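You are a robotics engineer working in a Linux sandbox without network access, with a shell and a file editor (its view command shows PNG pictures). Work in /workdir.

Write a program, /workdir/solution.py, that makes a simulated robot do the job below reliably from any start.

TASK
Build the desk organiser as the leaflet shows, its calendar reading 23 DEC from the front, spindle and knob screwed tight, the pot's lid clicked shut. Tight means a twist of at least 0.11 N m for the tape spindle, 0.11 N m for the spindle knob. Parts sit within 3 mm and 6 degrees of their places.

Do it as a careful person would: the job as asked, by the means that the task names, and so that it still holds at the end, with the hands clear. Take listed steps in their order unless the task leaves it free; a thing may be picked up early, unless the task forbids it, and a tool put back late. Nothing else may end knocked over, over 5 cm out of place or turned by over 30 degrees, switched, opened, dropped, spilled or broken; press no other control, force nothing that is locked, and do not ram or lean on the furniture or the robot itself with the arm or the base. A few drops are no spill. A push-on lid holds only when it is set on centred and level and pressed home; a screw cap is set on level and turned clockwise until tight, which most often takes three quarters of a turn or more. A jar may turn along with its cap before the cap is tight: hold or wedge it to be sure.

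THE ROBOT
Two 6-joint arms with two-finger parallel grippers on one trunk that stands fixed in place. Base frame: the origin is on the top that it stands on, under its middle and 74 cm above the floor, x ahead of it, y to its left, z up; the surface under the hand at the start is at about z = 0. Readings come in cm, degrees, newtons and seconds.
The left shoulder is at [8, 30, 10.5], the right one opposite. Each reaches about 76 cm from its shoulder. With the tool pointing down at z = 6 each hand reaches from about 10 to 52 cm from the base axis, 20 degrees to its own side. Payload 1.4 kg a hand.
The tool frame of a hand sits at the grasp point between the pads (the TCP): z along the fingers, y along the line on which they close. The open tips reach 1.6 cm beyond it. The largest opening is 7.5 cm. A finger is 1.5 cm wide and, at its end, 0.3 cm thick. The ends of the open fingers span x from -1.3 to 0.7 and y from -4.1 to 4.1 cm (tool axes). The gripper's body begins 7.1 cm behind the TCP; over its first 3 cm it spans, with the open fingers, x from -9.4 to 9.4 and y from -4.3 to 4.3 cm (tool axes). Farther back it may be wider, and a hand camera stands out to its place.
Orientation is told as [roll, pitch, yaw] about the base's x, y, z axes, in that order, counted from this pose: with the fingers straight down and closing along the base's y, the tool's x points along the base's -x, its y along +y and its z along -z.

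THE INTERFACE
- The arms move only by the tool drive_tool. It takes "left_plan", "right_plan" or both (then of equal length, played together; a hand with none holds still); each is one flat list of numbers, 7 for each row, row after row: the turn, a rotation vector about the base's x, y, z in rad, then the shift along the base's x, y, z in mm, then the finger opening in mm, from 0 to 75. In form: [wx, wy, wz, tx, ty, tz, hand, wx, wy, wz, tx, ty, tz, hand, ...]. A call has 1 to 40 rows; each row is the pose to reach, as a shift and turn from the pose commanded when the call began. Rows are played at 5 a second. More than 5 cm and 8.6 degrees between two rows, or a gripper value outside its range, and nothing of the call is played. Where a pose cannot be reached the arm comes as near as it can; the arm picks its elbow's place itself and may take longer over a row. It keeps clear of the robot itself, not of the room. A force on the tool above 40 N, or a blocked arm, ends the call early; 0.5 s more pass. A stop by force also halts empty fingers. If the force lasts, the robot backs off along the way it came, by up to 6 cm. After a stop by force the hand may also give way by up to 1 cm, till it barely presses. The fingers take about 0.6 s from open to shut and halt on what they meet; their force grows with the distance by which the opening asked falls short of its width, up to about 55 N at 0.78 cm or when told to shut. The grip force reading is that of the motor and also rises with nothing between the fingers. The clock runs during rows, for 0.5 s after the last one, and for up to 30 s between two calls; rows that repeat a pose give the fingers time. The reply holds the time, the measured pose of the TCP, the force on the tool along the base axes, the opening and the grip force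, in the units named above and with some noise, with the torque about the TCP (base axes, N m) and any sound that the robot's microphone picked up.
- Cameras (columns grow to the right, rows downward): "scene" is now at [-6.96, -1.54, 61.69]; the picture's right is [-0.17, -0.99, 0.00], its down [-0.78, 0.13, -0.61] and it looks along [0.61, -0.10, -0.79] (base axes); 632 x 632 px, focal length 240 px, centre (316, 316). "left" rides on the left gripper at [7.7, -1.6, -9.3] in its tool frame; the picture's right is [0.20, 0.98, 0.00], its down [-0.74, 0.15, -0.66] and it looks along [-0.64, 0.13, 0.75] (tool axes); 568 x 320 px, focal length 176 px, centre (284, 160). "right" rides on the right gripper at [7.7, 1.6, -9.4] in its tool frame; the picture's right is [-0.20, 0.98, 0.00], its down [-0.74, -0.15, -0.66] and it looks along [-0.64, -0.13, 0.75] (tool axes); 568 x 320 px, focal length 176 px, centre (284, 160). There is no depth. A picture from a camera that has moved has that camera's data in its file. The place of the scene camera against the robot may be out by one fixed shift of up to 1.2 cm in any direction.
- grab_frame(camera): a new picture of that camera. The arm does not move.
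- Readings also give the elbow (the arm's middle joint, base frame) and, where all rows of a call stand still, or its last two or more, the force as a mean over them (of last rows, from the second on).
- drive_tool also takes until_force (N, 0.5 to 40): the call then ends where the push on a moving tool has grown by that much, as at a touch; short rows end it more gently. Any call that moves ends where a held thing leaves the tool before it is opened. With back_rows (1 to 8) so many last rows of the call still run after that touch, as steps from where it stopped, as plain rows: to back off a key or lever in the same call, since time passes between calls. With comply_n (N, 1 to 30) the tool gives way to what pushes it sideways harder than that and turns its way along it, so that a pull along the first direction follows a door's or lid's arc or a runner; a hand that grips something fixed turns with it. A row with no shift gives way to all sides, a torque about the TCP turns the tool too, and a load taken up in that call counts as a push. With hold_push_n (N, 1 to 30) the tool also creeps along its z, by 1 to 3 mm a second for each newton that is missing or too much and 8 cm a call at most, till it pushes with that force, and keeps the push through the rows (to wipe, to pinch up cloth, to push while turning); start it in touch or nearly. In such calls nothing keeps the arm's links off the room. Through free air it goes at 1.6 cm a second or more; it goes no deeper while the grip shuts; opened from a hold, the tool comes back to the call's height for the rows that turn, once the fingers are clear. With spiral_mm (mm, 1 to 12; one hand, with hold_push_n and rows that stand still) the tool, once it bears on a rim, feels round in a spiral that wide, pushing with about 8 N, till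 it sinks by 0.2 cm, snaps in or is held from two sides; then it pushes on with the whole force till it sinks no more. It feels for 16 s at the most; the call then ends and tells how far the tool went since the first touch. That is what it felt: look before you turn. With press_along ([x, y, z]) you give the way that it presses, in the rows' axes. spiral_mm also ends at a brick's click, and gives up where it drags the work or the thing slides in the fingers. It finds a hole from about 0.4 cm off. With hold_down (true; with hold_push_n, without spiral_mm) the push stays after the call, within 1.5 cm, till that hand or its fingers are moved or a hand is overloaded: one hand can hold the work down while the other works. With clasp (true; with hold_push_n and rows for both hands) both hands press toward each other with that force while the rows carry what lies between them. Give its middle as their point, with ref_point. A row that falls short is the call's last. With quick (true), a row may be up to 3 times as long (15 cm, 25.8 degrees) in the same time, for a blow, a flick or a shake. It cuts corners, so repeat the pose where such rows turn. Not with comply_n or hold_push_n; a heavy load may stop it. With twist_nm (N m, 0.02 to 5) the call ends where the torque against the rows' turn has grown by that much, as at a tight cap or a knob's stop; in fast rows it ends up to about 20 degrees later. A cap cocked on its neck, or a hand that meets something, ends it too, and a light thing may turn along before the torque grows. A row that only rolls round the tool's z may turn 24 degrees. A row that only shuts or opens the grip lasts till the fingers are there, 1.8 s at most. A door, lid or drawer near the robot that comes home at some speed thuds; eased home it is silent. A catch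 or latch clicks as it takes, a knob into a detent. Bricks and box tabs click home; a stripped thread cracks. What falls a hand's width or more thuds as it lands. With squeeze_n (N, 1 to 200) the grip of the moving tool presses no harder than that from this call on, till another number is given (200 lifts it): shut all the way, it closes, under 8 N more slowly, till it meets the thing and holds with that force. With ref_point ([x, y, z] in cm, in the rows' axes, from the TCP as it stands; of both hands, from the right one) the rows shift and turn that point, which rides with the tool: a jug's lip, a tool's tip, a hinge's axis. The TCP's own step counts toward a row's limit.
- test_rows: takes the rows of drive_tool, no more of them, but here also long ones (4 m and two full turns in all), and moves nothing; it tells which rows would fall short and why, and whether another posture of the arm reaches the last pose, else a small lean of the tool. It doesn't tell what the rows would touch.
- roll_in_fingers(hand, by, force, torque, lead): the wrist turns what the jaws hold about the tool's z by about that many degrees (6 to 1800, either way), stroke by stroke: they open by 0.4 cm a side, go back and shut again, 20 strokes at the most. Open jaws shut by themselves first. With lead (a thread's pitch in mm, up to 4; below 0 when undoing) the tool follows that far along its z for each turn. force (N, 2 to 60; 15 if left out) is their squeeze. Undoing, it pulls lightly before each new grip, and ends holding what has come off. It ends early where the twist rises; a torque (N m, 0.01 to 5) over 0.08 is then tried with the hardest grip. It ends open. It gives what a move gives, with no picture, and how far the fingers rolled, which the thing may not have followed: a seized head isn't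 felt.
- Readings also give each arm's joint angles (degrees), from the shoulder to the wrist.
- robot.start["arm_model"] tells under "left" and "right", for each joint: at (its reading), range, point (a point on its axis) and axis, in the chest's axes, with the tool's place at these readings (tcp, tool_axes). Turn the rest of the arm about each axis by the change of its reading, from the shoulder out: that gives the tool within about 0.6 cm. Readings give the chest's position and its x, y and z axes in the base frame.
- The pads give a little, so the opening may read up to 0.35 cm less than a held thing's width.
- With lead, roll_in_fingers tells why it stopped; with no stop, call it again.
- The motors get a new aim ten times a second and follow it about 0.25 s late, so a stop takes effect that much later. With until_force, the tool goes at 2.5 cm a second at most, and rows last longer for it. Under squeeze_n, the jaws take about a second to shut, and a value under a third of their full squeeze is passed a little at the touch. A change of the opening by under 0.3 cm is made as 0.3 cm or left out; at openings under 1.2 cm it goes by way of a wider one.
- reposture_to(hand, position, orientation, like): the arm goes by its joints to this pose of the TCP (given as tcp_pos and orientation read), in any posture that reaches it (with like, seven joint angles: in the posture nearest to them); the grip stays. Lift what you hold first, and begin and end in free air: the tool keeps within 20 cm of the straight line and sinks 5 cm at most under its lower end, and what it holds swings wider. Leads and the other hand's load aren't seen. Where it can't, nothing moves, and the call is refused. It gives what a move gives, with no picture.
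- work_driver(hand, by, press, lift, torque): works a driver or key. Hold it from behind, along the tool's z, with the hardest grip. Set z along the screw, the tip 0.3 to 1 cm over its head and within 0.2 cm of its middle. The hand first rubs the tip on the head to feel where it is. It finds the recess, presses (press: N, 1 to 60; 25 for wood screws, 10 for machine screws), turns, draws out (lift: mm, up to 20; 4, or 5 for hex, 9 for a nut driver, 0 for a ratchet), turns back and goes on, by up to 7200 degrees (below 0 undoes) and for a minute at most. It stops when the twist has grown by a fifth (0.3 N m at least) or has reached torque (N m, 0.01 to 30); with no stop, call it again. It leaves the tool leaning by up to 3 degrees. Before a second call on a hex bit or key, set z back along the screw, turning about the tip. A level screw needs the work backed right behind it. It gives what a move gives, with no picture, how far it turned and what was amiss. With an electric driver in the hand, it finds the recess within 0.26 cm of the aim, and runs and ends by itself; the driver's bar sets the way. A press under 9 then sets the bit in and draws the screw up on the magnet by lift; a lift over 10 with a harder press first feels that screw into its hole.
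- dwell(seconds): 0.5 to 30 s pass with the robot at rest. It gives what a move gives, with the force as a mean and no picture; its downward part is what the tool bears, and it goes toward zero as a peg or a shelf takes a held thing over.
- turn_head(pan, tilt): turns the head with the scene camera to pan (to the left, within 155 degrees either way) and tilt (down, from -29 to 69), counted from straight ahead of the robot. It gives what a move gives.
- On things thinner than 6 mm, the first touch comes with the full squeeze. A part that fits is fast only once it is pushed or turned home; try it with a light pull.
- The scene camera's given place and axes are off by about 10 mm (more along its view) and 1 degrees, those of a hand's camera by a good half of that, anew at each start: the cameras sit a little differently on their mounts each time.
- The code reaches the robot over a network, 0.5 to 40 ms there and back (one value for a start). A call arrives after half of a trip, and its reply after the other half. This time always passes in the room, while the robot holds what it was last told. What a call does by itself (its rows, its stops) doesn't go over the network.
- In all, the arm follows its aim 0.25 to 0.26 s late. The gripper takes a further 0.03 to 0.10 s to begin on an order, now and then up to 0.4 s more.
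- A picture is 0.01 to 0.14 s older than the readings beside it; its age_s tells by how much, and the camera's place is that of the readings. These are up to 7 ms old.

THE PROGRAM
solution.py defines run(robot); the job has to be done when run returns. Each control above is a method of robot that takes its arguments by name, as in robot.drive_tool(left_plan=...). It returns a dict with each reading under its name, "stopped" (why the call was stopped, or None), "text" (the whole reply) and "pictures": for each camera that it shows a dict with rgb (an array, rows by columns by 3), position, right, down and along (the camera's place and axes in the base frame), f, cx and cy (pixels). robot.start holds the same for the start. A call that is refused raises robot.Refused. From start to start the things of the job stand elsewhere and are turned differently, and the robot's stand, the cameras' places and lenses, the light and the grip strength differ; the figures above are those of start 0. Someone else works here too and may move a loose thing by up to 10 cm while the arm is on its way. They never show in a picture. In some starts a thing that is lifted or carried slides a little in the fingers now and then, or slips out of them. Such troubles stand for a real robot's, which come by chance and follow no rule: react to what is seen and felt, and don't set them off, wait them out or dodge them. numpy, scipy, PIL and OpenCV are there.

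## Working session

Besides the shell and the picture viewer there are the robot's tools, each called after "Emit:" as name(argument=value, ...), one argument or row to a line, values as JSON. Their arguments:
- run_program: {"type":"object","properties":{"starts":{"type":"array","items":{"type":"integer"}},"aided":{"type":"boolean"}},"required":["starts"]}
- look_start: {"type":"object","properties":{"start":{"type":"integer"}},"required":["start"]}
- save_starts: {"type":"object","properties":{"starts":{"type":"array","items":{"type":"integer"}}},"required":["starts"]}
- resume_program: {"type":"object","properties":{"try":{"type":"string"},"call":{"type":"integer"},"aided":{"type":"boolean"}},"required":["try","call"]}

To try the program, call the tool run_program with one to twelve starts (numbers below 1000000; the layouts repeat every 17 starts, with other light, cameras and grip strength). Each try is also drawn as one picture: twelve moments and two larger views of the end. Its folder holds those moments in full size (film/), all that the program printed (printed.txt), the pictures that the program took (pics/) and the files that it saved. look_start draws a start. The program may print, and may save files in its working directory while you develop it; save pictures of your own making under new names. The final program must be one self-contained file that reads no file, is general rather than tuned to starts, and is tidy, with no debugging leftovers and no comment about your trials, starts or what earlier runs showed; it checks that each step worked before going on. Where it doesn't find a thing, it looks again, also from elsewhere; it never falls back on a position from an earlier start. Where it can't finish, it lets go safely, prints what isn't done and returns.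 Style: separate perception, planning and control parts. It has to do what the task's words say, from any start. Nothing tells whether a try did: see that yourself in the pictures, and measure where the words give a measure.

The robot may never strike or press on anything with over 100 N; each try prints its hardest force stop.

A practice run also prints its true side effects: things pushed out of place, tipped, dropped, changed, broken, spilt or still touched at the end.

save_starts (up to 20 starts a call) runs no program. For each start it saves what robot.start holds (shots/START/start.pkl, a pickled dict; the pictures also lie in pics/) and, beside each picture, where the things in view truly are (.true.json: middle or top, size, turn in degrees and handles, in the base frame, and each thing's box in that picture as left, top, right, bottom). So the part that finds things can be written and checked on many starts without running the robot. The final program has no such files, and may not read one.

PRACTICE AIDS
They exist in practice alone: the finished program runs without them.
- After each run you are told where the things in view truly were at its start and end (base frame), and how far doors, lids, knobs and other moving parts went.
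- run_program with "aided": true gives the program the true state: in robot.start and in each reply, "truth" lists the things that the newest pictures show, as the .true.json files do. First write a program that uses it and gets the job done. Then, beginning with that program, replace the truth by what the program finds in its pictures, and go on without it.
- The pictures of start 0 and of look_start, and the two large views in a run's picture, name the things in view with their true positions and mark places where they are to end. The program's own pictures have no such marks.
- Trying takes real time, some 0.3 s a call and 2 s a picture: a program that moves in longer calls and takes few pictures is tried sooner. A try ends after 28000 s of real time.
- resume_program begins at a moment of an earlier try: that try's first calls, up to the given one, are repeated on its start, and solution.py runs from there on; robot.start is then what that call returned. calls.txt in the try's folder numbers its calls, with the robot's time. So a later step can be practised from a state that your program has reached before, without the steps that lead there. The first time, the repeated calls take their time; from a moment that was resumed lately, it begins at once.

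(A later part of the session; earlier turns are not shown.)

```bash
cd /workdir && cat src/30_vision.py src/35_belief.py
```

```text
# ---------------------------------------------------------------------------
# Perception: pictures, and fitting a shape to the edges in a picture
# ---------------------------------------------------------------------------

# Hue and its tolerance, then the ranges of saturation and of brightness (the table is 1).
COLOURS = {
    "teal": (180, 17, 0.33, 1.1, 0.05, 1.4),
    "orange": (23, 10, 0.6, 1.1, 0.2, 1.8),
    "yellow": (47, 10, 0.55, 1.1, 0.15, 1.6),
    "pink": (333, 17, 0.25, 0.8, 0.2, 1.7),
    "green": (144, 16, 0.33, 1.1, 0.12, 1.2),
    "blue": (234, 15, 0.35, 1.1, 0.12, 1.3),
    "white": (0, 180, -0.1, 0.17, 0.3, 2.0),
    "brown": (10, 16, 0.1, 0.66, 0.08, 0.66),
    "wood": (32, 7, 0.22, 0.64, 0.2, 1.6),
    "metal": (0, 180, -0.1, 0.24, 0.1, 2.0),
    "black": (0, 180, -0.1, 0.4, -0.1, 0.36),
}


def ramp(value, width):
    return np.clip(0.5 + value / width, 0, 1)


class View:
    """One picture, balanced so that the table is white. The methods take points in the camera's axes."""

    def __init__(self, camera, picture, white=None):
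        self.camera = camera
        self.rgb = picture["rgb"]
        self.focal = picture["f"]
        self.centre = np.array([picture["cx"], picture["cy"]]) - 0.5
        self.white = self.find_white(white)
        self.balanced = (self.rgb / self.white).astype(np.float32)
        self.linear = self.balanced ** 1.5
        self.hsv = cv2.cvtColor(cv2.GaussianBlur(self.balanced, (0, 0), 0.7), cv2.COLOR_RGB2HSV)
        self.matches = {}

    def find_white(self, earlier):
        pixels = self.rgb[::4, ::4].reshape(-1, 3).astype(float) + 1
        tinted = pixels if earlier is None else pixels / unit(earlier)
        pale = pixels[tinted.min(1) > (0.78 if earlier is None else 0.86) * tinted.max(1)]
        if len(pale) < 200:
            return np.full(3, 190.0) if earlier is None else earlier
        white = np.median(pale[pale.sum(1) >= np.percentile(pale.sum(1), 75)], axis=0)
        return white if earlier is None else unit(unit(white) + 2 * unit(earlier)) * norm(white)

    def match(self, colour):
        """How well each pixel fits a colour, from 0 to 1."""
        if colour == "print" and colour not in self.matches:
            grey = self.balanced.mean(2)
            busy = cv2.GaussianBlur(abs(grey - cv2.medianBlur(grey, 5)) / (grey + 0.3), (0, 0), 2)
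            self.matches[colour] = ramp(busy - 0.012, 0.012)
        if colour not in self.matches:
            hue, spread, pale, rich, dark, bright = COLOURS[colour]
            h, s, v = cv2.split(self.hsv)
            fit = ramp(spread + 3 * (spread == 180) - abs(wrap(h - hue, 360)), 6)
            fit *= ramp(s - pale, 0.1) * ramp(rich - s, 0.1) * ramp(v - dark, 0.06) * ramp(bright - v, 0.15)
            self.matches[colour] = fit.astype(np.float32)
        return self.matches[colour]

    def project(self, points):
        return points[..., :2] / np.maximum(points[..., 2:], 0.5) * self.focal + self.centre

    def shows(self, points, border=3):
        pixel, (rows, columns) = self.project(points), self.rgb.shape[:2]
        return ((points[..., 2] > 1.5) & (pixel.min(-1) > border)
                & (pixel[..., 0] < columns - 1 - border) & (pixel[..., 1] < rows - 1 - border))

    def hull(self, points):
        """The outline of some points, in sixteenths of a pixel."""
        return cv2.convexHull(np.rint(16 * self.project(points)).astype(np.int32))

    def fill(self, colour, corners, covered):
        """How well a colour fills the outline of some corners and is absent round it."""
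        hull = self.hull(corners)
        x, y, columns, rows = np.array(cv2.boundingRect(hull)) // 16
        ring = max(2, min(columns, rows) // 6)
        low = np.maximum((x - ring, y - ring), 0)
        window = np.s_[low[1]:max(y + rows + ring + 2, 0), low[0]:max(x + columns + ring + 2, 0)]
        free, match = ~covered[window], self.match(colour)[window]
        if not free.any():
            return 0.0
        marks = np.zeros(free.shape, np.uint8)
        cv2.polylines(marks, [hull - 16 * low], True, 1, 2 * int(ring), shift=4)
        cv2.fillConvexPoly(marks, hull - 16 * low, 2, shift=4)
        inside, around = match[free & (marks == 2)], match[free & (marks == 1)]
        area = cv2.contourArea(hull) / 256 + 1
        return (inside.sum() / (0.6 * len(inside) + 0.4 * area)
                - 0.8 * around.sum() / (len(around) + 1) * min(1, len(inside) / area))

    @staticmethod
    def sample(image, pixels):
        return cv2.remap(image, pixels.astype(np.float32), None, cv2.INTER_LINEAR, borderMode=cv2.BORDER_REPLICATE)


def hidden(points, blockers):
    """Which points (camera axes) lie behind the blockers: (solid, its pose, margin)."""
    mask = np.zeros(len(points), bool)
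    rays = unit(points)
    for solid, place, margin in blockers:
        centre = apply(place, solid.centre)
        near = ~mask & (norm(centre) ** 2 - (rays @ centre) ** 2 < (solid.radius + margin + 0.3) ** 2)
        if near.any():
            back = inverse(place)
            mask[near] = solid.hides(back[:3, 3], apply(back, points[near]), margin)
    return mask


class EdgeProbe:
    """The edges of a shape that a camera should see, and the picture's evidence across each."""

    STEP = 0.5
    BLOOM = 0.2

    def __init__(self, view, shape, place, up, blockers):
        rows = shape.edges
        points = apply(place, rows[:, :3])
        tangent, face_a, face_b = (rows[:, i:i + 3] @ place[:3, :3].T for i in (3, 6, 9))
        rays = unit(points)
        facing_a, facing_b = -(rays * face_a).sum(1), -(rays * face_b).sum(1)
        both = np.minimum(facing_a, facing_b) > 0
        kind = np.where(both, rows[:, 13], rows[:, 12])
        keep = (np.maximum(facing_a, facing_b) > 0) & (kind != UNSEEN)
        keep &= ~both | (np.minimum(facing_a, facing_b) > 0.12)
        facing = max(rows[keep, 14].sum(), 1e-6)
        keep &= view.shows(points)
        keep[keep] = ~hidden(points[keep], blockers + [(s, place, -0.03) for s in shape.solids])
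        self.share = rows[keep, 14].sum() / facing

        rise = (face_a - face_b) @ up
        outward = np.where(both[:, None], (face_b - face_a) * np.where(rise < 0, -1, 1)[:, None], face_a + face_b)
        plane = np.cross(tangent, rays)
        plane *= np.sign((plane * outward).sum(1))[:, None]
        spacing = rows[:, 14] * np.linalg.norm(plane, axis=1) * view.focal / np.maximum(points[:, 2], 1)
        keep &= np.diff(np.floor(np.cumsum(np.minimum(spacing, 1) * keep)), prepend=0) > 0

        self.view, self.shape = view, shape
        self.local = rows[keep, :3]
        self.normal = unit(plane[keep, :2])
        self.outline = kind[keep] == OUTLINE
        self.either_way = (both & (abs(rise) < 0.5))[keep]
        self.length = np.clip(spacing[keep], 1, 3)

    def slopes(self, place):
        """How each edge moves across itself, in pixels, as the shape is nudged."""
        points = apply(place, self.local)
        depth = points[:, 2:]
        pull = np.c_[self.normal / depth, -(self.normal * points[:, :2]).sum(1, keepdims=True) / depth ** 2]
        pull = pull @ place[:3, :3] * self.view.focal
        return np.c_[pull, np.cross(self.local, pull)]

    def read(self, place, reach):
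        """Offsets across the edges, and for each the edge strength, its likeness and its sign."""
        view = self.view
        offsets = np.arange(-reach - 2, reach + 2.01, self.STEP)
        line = view.project(apply(place, self.local))[:, None] + offsets[:, None] * self.normal[:, None]
        along = (self.normal[:, ::-1] * [1, -1])[:, None]
        colour = sum(view.sample(view.linear, line + k * along) for k in (-1, 0, 1)) / 3
        match = view.sample(view.match(self.shape.colour), line)
        change = colour[:, 5:-3] - colour[:, 3:-5]
        level = (colour[:, 6:-2] + colour[:, 2:-6]).mean(2) + 0.12
        darkening = -change.mean(2)
        shade = np.where(self.either_way[:, None], abs(darkening), np.maximum(darkening, -0.5 * darkening))
        strength = np.where(self.outline[:, None], np.sqrt((change ** 2).mean(2)), shade)
        inside, outside = match[:, :-8], match[:, 8:]
        likeness = np.where(self.outline[:, None], (0.2 + 0.8 * inside) * (1 - 0.4 * outside),
                            0.2 + 0.8 * np.maximum(inside, outside))
        return offsets[4:-4], strength, np.tanh(strength / level / 0.06) * likeness, np.tanh(4 * darkening / level)

    def nearest(self, place, spread):
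        """The best edge near each sample: its offset and how convincing it is."""
        offsets, strength, likeness, darkening = self.read(place, math.ceil(2 * spread + 1))
        left, middle, right = strength[:, :-2], strength[:, 1:-1], strength[:, 2:]
        merit = ((middle > left) & (middle >= right)) * likeness[:, 1:-1]
        rank = merit * np.sqrt(middle) * np.exp(-0.5 * (offsets[1:-1] / spread) ** 2)
        at = np.arange(len(merit)), rank.argmax(1)
        curve = np.minimum(left[at] - 2 * middle[at] + right[at], -1e-9)
        fine = np.clip(0.5 * (left[at] - right[at]) / curve, -0.5, 0.5) * self.STEP
        return offsets[1:-1][at[1]] + fine - self.BLOOM * darkening[:, 1:-1][at], merit[at]

    def best_step(self, place, covariance, random):
        """A coarse search among the nudges that the covariance allows."""
        slopes = self.slopes(place)
        spread = np.sqrt(((slopes @ covariance) * slopes).sum(1))
        offsets, _, likeness, _ = self.read(place, int(np.clip(3 * np.median(spread), 4, 40)))
        few = np.unique(np.linspace(0, len(slopes) - 1, 250).astype(int))
        slopes, likeness = slopes[few], np.pad(likeness[few], ((0, 0), (1, 1)))
        weights = np.linalg.inv(covariance + 1e-12 * np.eye(6))
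        mean, scatter = np.zeros(6), covariance * 1.5
        for count in (2500, 800, 500, 400, 300, 300):
            blur = max(0.25 * math.sqrt(np.median(((slopes @ scatter) * slopes).sum(1))), 0.5) / self.STEP
            field = ndimage.gaussian_filter1d(likeness, blur, axis=1, mode="constant")
            field[:, [0, -1]] = 0
            steps = mean + random.standard_normal((count, 6)) @ np.linalg.cholesky(scatter + 1e-12 * np.eye(6)).T
            columns = np.rint((steps @ slopes.T - offsets[0]) / self.STEP).astype(int) + 1
            score = field[np.arange(len(few)), np.clip(columns, 0, field.shape[1] - 1)] @ self.length[few]
            score *= np.exp(-0.004 * ((steps @ weights) * steps).sum(1))
            best = steps[np.argsort(-score)[:30]]
            mean, scatter = best.mean(0), 1.2 * np.cov(best.T) + 0.08 * scatter
        return mean


class Fit:
    """A shape fitted to one picture, starting from an expected pose and its covariance."""

    def __init__(self, view, shape, expected, covariance, up, blockers):
        self.place, self.step = expected, np.zeros(6)
        self.information, self.wish = np.zeros((6, 6)), np.zeros(6)
        self.quality = self.length = self.share = self.surprise = 0.0
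        random = np.random.default_rng(0)
        for share in (1, 0.1, 0.01):
            probe = EdgeProbe(view, shape, self.place, up, blockers)
            if probe.length.sum() < 15:
                return
            slopes = probe.slopes(self.place)
            if np.median(((slopes @ covariance) * slopes).sum(1)) * share < 1:
                break
            self.step = self.step + probe.best_step(self.place, covariance * share, random)
            self.place = nudged(expected, self.step)
        for spread in (2.5, 1.5, 1.0, 1.0):
            if spread > 1:
                probe = EdgeProbe(view, shape, self.place, up, blockers)
            if probe.length.sum() < 15:
                return
            self.refine(probe, spread, expected, covariance)
        self.probe = probe

    def refine(self, probe, spread, expected, covariance):
        offset, merit = probe.nearest(self.place, spread)
        slopes = probe.slopes(self.place)
        offset = offset + slopes @ self.step
        slopes = np.c_[slopes, probe.outline]
        swell = 0.0
        for _ in range(3):
            self.misses = offset - slopes @ np.r_[self.step, swell]
            weight = merit * probe.length / (1 + (self.misses / (0.5 * spread)) ** 2) ** 2
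            weight *= min(0.7, 250 / max(weight.sum(), 1e-6))
            normal, right = slopes.T @ (slopes * weight[:, None]), slopes.T @ (weight * offset)
            stiffness = normal[6, 6] + 1 / 0.15 ** 2
            self.information = normal[:6, :6] - np.outer(normal[6, :6], normal[6, :6]) / stiffness
            self.wish = right[:6] - normal[6, :6] * right[6] / stiffness
            pull = np.linalg.solve(np.eye(6) + self.information @ covariance, self.wish)
            self.step = covariance @ pull
            self.surprise = float(self.step @ pull)
            swell = (right[6] - normal[6, :6] @ self.step) / stiffness
        self.place = nudged(expected, self.step)
        self.agrees = (abs(self.misses) < 0.8) & (merit > 0.12)
        self.length, self.share = float(probe.length.sum()), probe.share
        self.quality = float(probe.length @ self.agrees) / self.length
# ---------------------------------------------------------------------------
# Perception: one Kalman filter over the arms' errors, the cameras and the things
# ---------------------------------------------------------------------------


def doubt(level, height, tilt, spin, place=None):
    """A pose covariance from spreads in cm and degrees; with a place, in that pose's own axes."""
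    covariance = np.diag([level, level, height, tilt * DEG, tilt * DEG, spin * DEG]) ** 2
    if place is None:
        return covariance
    turn = np.kron(np.eye(2), place[:3, :3])
    return turn.T @ covariance @ turn


class Belief:
    """The joint covariance of all estimates."""

    def __init__(self):
        self.covariance = np.zeros((0, 0))
        self.members = []

    def enrol(self, member, covariance):
        size = len(self.covariance)
        at = slice(size, size + len(covariance))
        self.covariance = np.pad(self.covariance, (0, len(covariance)))
        self.covariance[at, at] = covariance
        self.members.append(member)
        return at

    def blank(self):
        return np.zeros((6, len(self.covariance)))

    def spread(self, slopes):
        return slopes @ self.covariance @ slopes.T

    def fade(self, at, keep, covariance):
        """Keeps a share of what is known about one estimate, and adds new doubt."""
        self.covariance[at] *= np.reshape(keep, (-1, 1))
        self.covariance[:, at] *= keep
        self.covariance[at, at] += covariance

    def redefine(self, at, slopes):
        rows = slopes @ self.covariance
        self.covariance[at], self.covariance[:, at] = rows, rows.T
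        self.covariance[at, at] = rows @ slopes.T

    def absorb(self, slopes, information, wish):
        """Takes in a measurement of a pose, given in information form."""
        cross = self.covariance @ slopes.T
        gain = cross @ np.linalg.inv(np.eye(6) + information @ slopes @ cross)
        self.covariance -= gain @ information @ cross.T
        self.covariance = (self.covariance + self.covariance.T) / 2
        step = gain @ wish
        for member in self.members:
            member.correct(step[member.at])


class Frame:
    """An estimated pose, given in the axes of a parent frame or of the table."""

    def __init__(self, belief, local, covariance, parent=None):
        self.belief, self.local, self.parent = belief, local, parent
        self.at = belief.enrol(self, covariance)

    @property
    def pose(self):
        return self.local if self.parent is None else self.parent.pose @ self.local

    def correct(self, step):
        self.local = nudged(self.local, step)

    def slopes(self):
        slopes = self.belief.blank() if self.parent is None else adjoint(inverse(self.local)) @ self.parent.slopes()
        slopes[:, self.at] += np.eye(6)
        return slopes

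    def attach(self, parent):
        """From now on the frame moves with another parent."""
        local, slopes = (self.pose, self.slopes()) if parent is None else relation(parent, self)
        self.belief.redefine(self.at, slopes)
        self.local, self.parent = local, parent

    def loosen(self, covariance):
        self.belief.fade(self.at, 1.0, covariance)

    def restart(self, local, covariance, parent=None):
        self.local, self.parent = local, parent
        self.belief.fade(self.at, 0.0, covariance)


def relation(observer, frame):
    """The pose of a frame in an observer's axes, and its slopes."""
    local = inverse(observer.pose) @ frame.pose
    return local, frame.slopes() - adjoint(inverse(local)) @ observer.slopes()


class Hand:
    """Where the fingers truly are: the motors' readings, plus the joints' offsets, their sag
    under gravity and their slack, on a foot that may stand a little askew."""

    OFFSET = np.array([1.0, 1.0, 1.0, 2.5, 2.5, 2.5]) * DEG
    SAG = np.array([0.0, 0.05, 0.03, 0.7, 1.0, 0.2]) * DEG
    SAG_DOUBT = np.array([0.0, 0.05, 0.05, 0.5, 0.6, 0.4]) * DEG
    SLACK = np.array([0.14, 0.05, 0.06, 0.1, 0.1, 0.1]) * DEG
    FOOT = np.array([0.7, 0.7, 0.4, 0.7 * DEG, 0.7 * DEG, 0.3 * DEG])
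    MASSES = np.array([1.5, 1.0, 0.4, 0.4, 0.7])

    def __init__(self, belief, chain, reading):
        self.belief, self.chain = belief, chain
        self.errors = np.r_[np.zeros(6), self.SAG, np.zeros(12)]
        self.at = belief.enrol(self, np.diag(np.r_[self.OFFSET, self.SAG_DOUBT, self.SLACK, self.FOOT]) ** 2)
        self.slack = slice(self.at.start + 12, self.at.start + 18)
        self.opening, self.finger_fits = WIDEST, 0
        self.read(chain.solve(reading))

    def load(self, joints):
        """The torque of the arm's weight on each joint, in N m."""
        points, axes, tool = self.chain.frames(joints)
        ends = np.stack([points[..., 4, :], tool[..., :3, :] @ (-3.5, 0, -8, 1)], -2)
        centres = np.concatenate([(points[..., 1:4, :] + points[..., 2:5, :]) / 2, ends], -2)
        carried = np.triu(np.ones((6, 5)), -1) * self.MASSES
        levers = carried @ centres - carried.sum(1, keepdims=True) * points
        return (np.cross(levers, -0.098 * Z) * axes).sum(-1)

    def bend(self, load):
        return self.errors[:6] + self.errors[6:12] * load + self.errors[12:18]

    def read(self, joints):
        self.joints, self.torques = joints, self.load(joints)
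        self.correct(0.0)

    def follow(self, joints):
        """New readings; the farther a joint went, the less is known of its slack."""
        keep = np.exp(-0.03 - (abs(joints - self.joints) + 0.1 * abs(joints - self.joints).max()) / DEG)
        self.errors[12:18] *= keep
        self.belief.fade(self.slack, keep, np.diag(self.SLACK ** 2 * (1 - keep ** 2)))
        self.read(joints)

    def strain(self):
        """A push on the tool bends the arm by an amount that is not known."""
        self.belief.fade(self.slack, 1.0, np.diag((self.SLACK + np.array([0.1, 0.1, 0.1, 0.3, 0.3, 0.2]) * DEG) ** 2))

    def correct(self, step):
        self.errors = self.errors + step
        foot = pose(self.chain.foot)
        self.stand = nudged(foot, self.errors[18:]) @ inverse(foot)
        points, axes, tool = self.chain.frames(self.joints + self.bend(self.torques))
        self.points, self.axes = apply(self.stand, points), axes @ self.stand[:3, :3].T
        self.pose = self.stand @ tool

    def slopes(self):
        turn = self.pose[:3, :3]
        joints = np.c_[np.cross(self.axes, self.pose[:3, 3] - self.points) @ turn, self.axes @ turn].T
        foot = adjoint(inverse(self.pose) @ self.stand @ pose(self.chain.foot))
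        slopes = self.belief.blank()
        slopes[:, self.at] = np.c_[joints, joints * self.torques, joints, foot]
        return slopes

    def joints_for(self, tool):
        """The readings at which the fingers truly have this pose."""
        joints = self.chain.solve(inverse(self.stand) @ tool)
        return joints - self.bend(self.load(joints - self.errors[:6]))

    def frames_at(self, joints):
        """Where the joints and the fingers truly are at these readings."""
        points, _, tool = self.chain.frames(joints + self.bend(self.load(joints)))
        return apply(self.stand, points), self.stand @ tool
```

```bash
cd /workdir && cat src/40_world.py
```

```text
# ---------------------------------------------------------------------------
# Perception: finding the things and keeping track of them
# ---------------------------------------------------------------------------

SIDES = ("left", "right")
WORK_AREA = ((8, 58), (-72, 46))
LINKS = [prism(circle(5.0, sides=8), -4, length + 4) for length in (10.7, 26.4, 25.2, 7.4)]
POST = prism(circle(6.5, sides=8), 0, 70)


def tool_reading(reply, side):
    turn = Rotation.from_euler("xyz", reply[f"{side}_orientation"], degrees=True).as_matrix()
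    return pose(reply[f"{side}_tcp_pos"], turn @ TOOL_DOWN)


def camera_reading(picture):
    left, _, right = np.linalg.svd(np.c_[picture["right"], picture["down"], picture["along"]])
    return pose(picture["position"], left @ right)


def grid_points(xs, ys, step):
    return np.mgrid[xs[0]:xs[1]:step, ys[0]:ys[1]:step].reshape(2, -1).T


def seat_pose(world, part):
    seat, carrier = world.base.pose @ part.kind.seat, world.things[part.kind.carrier]
    if carrier is not world.base:
        seat = shifted(seat, (carrier.pose - seat_pose(world, carrier))[:3, 3] * [1, 1, 0])
    return seat


def seat_error(world, part):
    """The shift and the angle by which a part is off its seat."""
    local = inverse(seat_pose(world, part)) @ part.pose
    turns = Rotation.from_matrix((local @ part.kind.spins)[:, :3, :3]).magnitude()
    return local[:3, 3], angle_between(local[:3, 2], Z) if part.kind.round else turns.min()


class Thing(Frame):
    """A piece of the kit in the world. It has a pose only while it is known."""

    def __init__(self, belief, kind):
        super().__init__(belief, np.eye(4), np.zeros((6, 6)))
        self.kind, self.name, self.shape = kind, kind.name, kind.shape
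        self.fixture = kind.seat is None
        self.placed = self.sure = self.was_sure = self.strayed = self.seated = self.fastened = False
        self.held_width = 0.0
        self.misses = 0
        self.seen = -1
        self.turn, self.votes = 0, np.zeros(len(kind.turns))

    @property
    def known(self):
        return self.placed and (not self.seated or self.parent.known)

    @property
    def holder(self):
        return self.parent if isinstance(self.parent, Hand) else None

    @property
    def done(self):
        return self.seated and (self.fastened or not self.kind.fastening)

    def found(self, place, covariance):
        self.restart(place, covariance)
        self.placed, self.sure, self.seated, self.misses = True, False, False, 0
        self.turn, self.votes = 0, -0.2 * np.array([turn[2, 2] < 0.5 for turn in self.kind.turns])

    def lose(self):
        self.attach(None)
        self.placed = self.sure = self.seated = False

    def unsettle(self):
        """The thing may have been disturbed."""
        self.attach(None)
        self.loosen(doubt(0.2, 0.2, 3, 0 if self.kind.round else 3))
        self.sure = self.seated = False

    def dropped(self):
        self.lose()
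        self.strayed = True

    def doubted(self):
        """Several looks have not settled the matter: any attitude may be the true one."""
        self.strayed = True
        if self.known and not self.sure:
            self.lose()

    def play(self, grasp, slide, across, cant, swing):
        """The covariance of the part between the pads, from spreads in cm and degrees."""
        slopes = adjoint(grasp) * [slide, across, slide, cant * DEG, swing * DEG, cant * DEG]
        slopes[5] *= not self.kind.round
        return slopes @ slopes.T

    def placed_solids(self):
        place = self.pose
        return [(solid, place) for solid in self.shape.solids]

    @property
    def legible(self):
        """Whether it is settled which way round the thing lies."""
        return len(self.votes) == 1 or np.diff(np.sort(self.votes))[-1] > 0.6

    def read_prints(self, view, place, blockers):
        """Lets each face in view vote on which way round the thing lies."""
        kind, half = self.kind, self.shape.size / 2
        first = place @ pose(rotation=kind.turns[self.turn].T)
        for name, (normal, right, up) in FACES.items():
            sizes = abs(right) @ half - 0.1, abs(up) @ half - 0.1
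            across, along = np.mgrid[-sizes[0]:sizes[0]:0.15, -sizes[1]:sizes[1]:0.15].reshape(2, -1, 1)
            local = normal * half + across * right + along * up
            if kind.round:
                local = local[np.hypot(local[:, 0], local[:, 1]) < half[0] - 0.05]
            points = apply(first, local)
            if not len(points) or not view.shows(points).all():
                continue
            sharpness = -unit(points.mean(0)) @ first[:3, :3] @ normal * view.focal / points[:, 2].mean()
            clear = ~hidden(points, blockers)
            if sharpness < 2 or clear.mean() < 0.8:
                continue
            seen = view.sample(view.balanced, view.project(points[None, clear]))[0] + 0.05
            seen = seen.max(1) / seen.max(1).mean() if kind.round else seen.min(1) / seen.min(1).mean()
            self.votes += min(1, (sharpness / 4.5) ** 2) * np.array(
                [self.likeness(seen, local[clear] @ turn, normal @ turn) for turn in kind.turns])
        best = int(self.votes.argmax())
        if best != self.turn:
            change = kind.turns[self.turn].T @ kind.turns[best]
            slopes = self.belief.blank()
            slopes[:, self.at] = np.kron(np.eye(2), change.T)
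            self.belief.redefine(self.at, slopes)
            self.local, self.turn = self.local @ pose(rotation=change), best

    def likeness(self, seen, local, normal):
        name, (_, right, up) = max(FACES.items(), key=lambda face: face[1][0] @ normal)
        if name not in self.kind.prints:
            return 0.8 * math.exp(-(seen.std() / 0.2) ** 2)
        at = 39.5 + np.array([-local @ up, local @ right]) / PRINT_GRAIN
        expected = ndimage.map_coordinates(self.kind.prints[name], at, order=1)
        trend, both = np.c_[local @ up, local @ right, np.ones(len(local))], np.c_[seen, expected]
        seen, expected = (both - trend @ np.linalg.lstsq(trend, both)[0]).T
        return -math.log(1.02 - max(0.0, seen @ expected / (norm(expected) * norm(seen) + 1e-9)) ** 2)


class World:
    """What is known of the hands, the cameras and the things on the table."""

    def __init__(self, start):
        self.belief = Belief()
        self.hands, self.mounts, self.cameras, self.whites = {}, {}, {}, {}
        for side in SIDES:
            reading = tool_reading(start, side)
            self.hands[side] = Hand(self.belief, Chain(start["arm_model"][side]["point"][0]), reading)
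            self.mounts[side] = inverse(reading) @ camera_reading(start["pictures"][side])
            self.cameras[side] = Frame(self.belief, self.mounts[side], doubt(0.6, 0.6, 0.5, 0.5), self.hands[side])
        self.cameras["scene"] = Frame(self.belief, camera_reading(start["pictures"]["scene"]), doubt(0.8, 1.3, 1, 1))
        self.things = {kind.name: Thing(self.belief, kind) for kind in FIXTURES + PARTS}
        self.base = self.things["base"]
        self.ground = np.insert(grid_points(*WORK_AREA, 3.0), 2, 2.5, axis=1)
        self.searched = np.zeros(len(self.ground))
        self.looks = 0

    def read(self, reply):
        for side, hand in self.hands.items():
            hand.follow(hand.chain.solve(tool_reading(reply, side)))
            hand.opening = reply[f"{side}_opening"]

    def grasped(self, part, hand, grasp):
        """The pads have centred the part between them, and it now moves with the hand."""
        grasp = nudged(grasp, difference(part.pose @ grasp, hand.pose) * [1, 0, 1, 0, 1, 0])
        part.restart(inverse(grasp), part.play(grasp, 0.08, 0.03, 0.7, 1.5), hand)
        part.seated, part.fastened, part.held_width = False, False, hand.opening

    def load_of(self, hand):
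        return next((thing for thing in self.things.values() if thing.parent is hand), None)

    def threaded(self, part):
        """The part is on its stud, which holds it upright."""
        local = inverse(self.base.pose) @ part.pose
        upright = pose(np.r_[part.kind.seat[:2, 3], local[2, 3]], rot_z(yaw_of(local)))
        part.restart(upright, doubt(0.04, 0.06, 0.5, 0), self.base)
        part.seated, part.fastened = True, False

    def review(self, part):
        """Notes whether the part sits in its seat."""
        if not part.holder:
            shift, angle = seat_error(self, part)
            part.seated = norm(shift[:2]) < 0.3 and shift[2] < 0.22 and angle < 4 * DEG
            part.attach(self.base if part.seated else None)

    def known(self):
        return [thing for thing in self.things.values() if thing.known]

    def missing(self):
        return [thing for thing in self.things.values() if not thing.placed]

    def arm_solids(self, side):
        hand = self.hands[side]
        links = [(link, pose(start, rot_between(Z, end - start)))
                 for link, start, end in zip(LINKS, hand.points, hand.points[1:])]
        return links + [(solid, hand.pose @ place) for solid, place in gripper_solids(hand.opening)]

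    def floor(self, points):
        """The height of the table or board under each of some points."""
        heights = np.zeros(len(points))
        for thing in self.known():
            if thing.fixture and thing.name != "leaflet":
                local = apply(inverse(thing.pose), np.c_[points[:, :2], heights * 0])
                for solid in thing.shape.solids:
                    inside = (abs(local - solid.centre) < np.ptp(solid.corners, axis=0) / 2)[:, :2].all(1)
                    heights[inside] = np.maximum(heights[inside], solid.corners[:, 2].max())
        return heights

    def resting_doubt(self, thing, place, level, spin):
        """The covariance of a thing at rest; across a board's edge it may lean."""
        if thing.fixture:
            return doubt(level, 0.01, 0.5 if thing.name == "leaflet" else 0.02, spin, place)
        corners = apply(place, thing.shape.corners)
        around = corners + 0.8 * unit((corners - place[:3, 3]) * [1, 1, 0])
        floors = self.floor(np.vstack([around, place[:3, 3]]))
        flat = abs(floors - corners[:, 2].min()).max() < 0.15
        covariance = doubt(level, 0.06 if flat else 0.4, 1.0 if flat else 9.0, spin, place)
        if thing.kind.round:
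            covariance[5], covariance[:, 5] = 0, 0
        return covariance

    def hidden_share(self, side, tool, target, opening, without=None):
        """How much of the place round a point the hand's camera would not see from a tool pose."""
        back = inverse(tool @ self.cameras[side].local)
        solids = [(solid, tool @ place) for solid, place in gripper_solids(opening)]
        for thing in self.known():
            if thing is not without and not thing.fixture and norm((thing.pose[:3, 3] - target)[:2]) > 2:
                solids += thing.placed_solids()
        points = apply(back, target + np.c_[circle(1.8, sides=8), np.zeros(8)])
        return hidden(points, [(solid, back @ place, 0.0) for solid, place in solids]).mean()

    # Tracking

    def see(self, camera, picture):
        """Takes in one picture."""
        view = View(camera, picture, self.whites.get(camera))
        self.whites[camera] = view.white
        self.looks += 1
        if camera in SIDES:
            hand = self.hands[camera]
            hand.follow(hand.chain.solve(camera_reading(picture) @ inverse(self.mounts[camera])))
            if hand.opening > 3.5 and hand.finger_fits < 8 and not self.load_of(hand):
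                fit = self.fit(view, hand, finger_shape(hand.opening), [])
                if fit.quality > 0.8:
                    self.accept(view, hand, fit, 0.04, 0.1)
                    hand.finger_fits += 1
        for thing in sorted(self.known(), key=lambda t: (t is not self.base, not t.fixture, -t.seen)):
            if thing.known:
                self.track(view, thing)
        return view

    def blockers(self, view, thing):
        back = inverse(self.cameras[view.camera].pose)
        rows = [(solid, back @ place, 0.15) for side in SIDES for solid, place in self.arm_solids(side)]
        for other in self.known():
            if other is not thing:
                margin = -0.1 if other.fixture or other.seated else 0.05
                rows += [(solid, back @ place, margin) for solid, place in other.placed_solids()]
        return rows

    def fit(self, view, frame, shape, blockers, extra=0.0):
        camera = self.cameras[view.camera]
        expected, slopes = relation(camera, frame)
        covariance = self.belief.spread(slopes) + extra + doubt(0.02, 0.02, 0.05, 0.05)
        return Fit(view, shape, expected, covariance, camera.pose[2, :3], blockers)

    def accept(self, view, frame, fit, shift_error, turn_error):
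        """Takes in a fit, allowing for errors that its edges share."""
        _, slopes = relation(self.cameras[view.camera], frame)
        trust = np.linalg.inv(np.eye(6) + fit.information @ doubt(shift_error, shift_error, turn_error, turn_error))
        self.belief.absorb(slopes, trust @ fit.information, trust @ fit.wish)

    def confirm(self, view, thing, fit, blockers):
        error = norm(fit.place[:3, 3]) * (0.0006 if thing is self.base else 0.0012)
        error *= 4 if thing.name == "leaflet" else 1
        self.accept(view, thing, fit, error, error / thing.shape.radius / DEG * 1.5)
        thing.seen, thing.misses = self.looks, 0
        thing.sure |= view.camera in SIDES and fit.quality > 0.8 and fit.share > 0.45 and fit.length > 70
        thing.was_sure |= thing.sure
        if thing.kind.prints and not thing.seated:
            thing.read_prints(view, fit.place, blockers)

    def track(self, view, thing):
        """Follows a thing that should be in view; one that is plainly not there is lost."""
        place = inverse(self.cameras[view.camera].pose) @ thing.pose
        if not view.shows(apply(place, thing.shape.edges[::8, :3])).any():
            return
        blockers = self.blockers(view, thing)
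        fit = self.fit(view, thing, thing.shape, blockers)
        if fit.length < 40:
            return
        if fit.quality > 0.72:
            self.confirm(view, thing, fit, blockers)
        elif fit.share > 0.3 and (not thing.seated or self.base.seen == self.looks):
            self.retrieve(view, thing, fit, blockers)

    def retrieve(self, view, thing, failed, blockers):
        """Tries whether a thing has only shifted a little."""
        if thing.fixture:
            shift = doubt(0.6, 0.05, 0.1, 2, thing.pose)
        else:
            shift = doubt(0.5, 0.4, 7, 0 if thing.kind.round else 8)
        fit = self.fit(view, thing, thing.shape, blockers, shift)
        if fit.quality > max(0.8, failed.quality + 0.15) and fit.share > 0.3:
            thing.loosen(shift)
            self.confirm(view, thing, fit, blockers)
        elif max(fit.quality, failed.quality) < 0.55 and failed.share > 0.5 and not thing.holder:
            thing.misses += 2 if failed.length > 120 else 1
            if thing.misses >= (4 if thing.fixture or thing.seated else 2):
                thing.lose()
                self.searched *= 0

    # Searching

    def search(self, view):
        """Looks in one picture for the things that are missing, the large ones first."""
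        for thing in sorted(self.missing(), key=lambda t: (not t.fixture, t.name == "leaflet", -t.shape.radius)):
            if thing.fixture or all(other.known for other in self.things.values() if other.fixture):
                self.find(view, thing)
        points = apply(inverse(self.cameras[view.camera].pose), self.ground)
        clear = view.shows(points, 12)
        clear[clear] = ~hidden(points[clear], self.blockers(view, None))
        self.searched += clear * (view.focal / np.linalg.norm(points, axis=1) / 5) ** 2

    def likely_place(self, thing):
        """Where a missing thing was last seen, else the board on which it comes."""
        board = self.things[thing.kind.board]
        return thing.pose[:3, 3] if thing.was_sure else board.pose[:3, 3] if board.known else self.ground.mean(0)

    def cover(self, view, thing):
        """The pixels that something known already explains."""
        back = inverse(self.cameras[view.camera].pose)
        solids = self.arm_solids("left") + self.arm_solids("right")
        for other in self.known():
            if thing.fixture or not other.fixture or other.name == "leaflet":
                solids += other.placed_solids()
        mask = np.zeros(view.rgb.shape[:2], np.uint8)
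        for solid, place in solids:
            corners = apply(back @ place, solid.corners)
            if (corners[:, 2] > 1).mean() > 0.6:
                cv2.fillConvexPoly(mask, view.hull(corners), 1, shift=4)
        return mask > 0

    def attitudes(self, thing):
        """The places to try for a thing: rotations, each with its positions."""
        kind = thing.kind
        if thing.fixture:
            half = {"tray": (-72, -10), "rack": (5, 46)}.get(thing.name, (-35, 20))
            spots = grid_points((38, 62) if thing.name == "leaflet" else (15, 48), half, 1.5)
            yaws = np.arange(-174, 181, 6) if thing is self.base else np.arange(-30, 31, 6)
            return [(rot_z(yaw * DEG), np.c_[spots, np.zeros(len(spots))]) for yaw in yaws]
        spots = grid_points(*WORK_AREA, 0.4 if kind.key_colour == "metal" else 0.8)
        floors, rows = self.floor(spots), []
        for rest in kind.rests + kind.falls * thing.strayed:
            places = np.c_[spots, floors - (thing.shape.corners @ rest[2]).min()]
            yaws = [0] if kind.round and rest is UPRIGHT else np.arange(0, kind.period, 15)
            rows += [(rot_z(yaw * DEG) @ rest, places) for yaw in yaws]
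        if thing.was_sure:
            seat = seat_pose(self, thing)
            rows.append((seat[:3, :3], seat[None, :3, 3]))
        if "divider" in thing.name:
            rack = self.things["rack"].pose
            slots = [(*at, RACK_SLOT_FLOOR + thing.shape.size[2] / 2) for at in RACK_SLOTS]
            rows.append((rack[:3, :3] @ rot_z(-90 * DEG), apply(rack, slots)))
        return rows

    def candidates(self, view, thing):
        """The few poses at which the thing's colour best fills its outline."""
        kind, back = thing.kind, inverse(self.cameras[view.camera].pose)
        covered = self.cover(view, thing)
        signs = (view.match(kind.key_colour) * ~covered).astype(np.float32)
        middle = kind.key_corners.mean(0)
        inner = middle + (kind.key_corners[np.linspace(0, len(kind.key_corners) - 1, 8).astype(int)] - middle) * 0.7
        outer = middle + (inner - middle) * 2.2
        rough = []
        for rotation, places in self.attitudes(thing):
            places = places[view.shows(apply(back, places + rotation @ middle))]
            for chunk in np.array_split(places, len(places) // 30000 + 1) if len(places) else ():
                inside, outside = (view.sample(signs, view.project(apply(back, chunk[:, None] + points @ rotation.T)))
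                                   for points in (inner, outer))
                scores = inside.mean(1) - 0.7 * outside.mean(1)
                rough += [(scores[i], pose(chunk[i], rotation)) for i in np.argsort(-scores)[:60] if scores[i] > 0.15]
        rough = [place for _, place in sorted(rough, key=lambda row: -row[0])[:400]]
        fills = [view.fill(kind.key_colour, apply(back @ place, kind.key_corners), covered) for place in rough]
        chosen = []
        for index in np.argsort(fills)[::-1]:
            if fills[index] < 0.25 or len(chosen) == 6:
                break
            gaps = [difference(rough[index], other) for other in chosen]
            near = [gap for gap in gaps if norm(gap[:3]) < 5]
            if len(near) < 3 and all(norm(gap[:3]) > 2 or norm(gap[3:]) > 0.5 for gap in near):
                chosen.append(rough[index])
        return chosen, covered

    def find(self, view, thing):
        places, covered = self.candidates(view, thing)
        blockers, best = self.blockers(view, thing), None
        for place in places:
            covariance = self.resting_doubt(thing, place, 1.2 if thing.fixture else 0.6, 4 if thing.fixture else 9)
            thing.restart(place, covariance)
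            fit = self.fit(view, thing, thing.shape, blockers)
            fill = view.fill(thing.kind.key_colour, apply(fit.place, thing.kind.key_corners), covered)
            merit = fit.quality + 0.5 * fill
            if fit.quality > 0.7 and fit.share > 0.4 and fill > 0.3 and (best is None or merit > best[0]):
                best = merit, place, covariance, fit
        if best:
            thing.found(best[1], best[2])
            self.confirm(view, thing, best[3], blockers)
```

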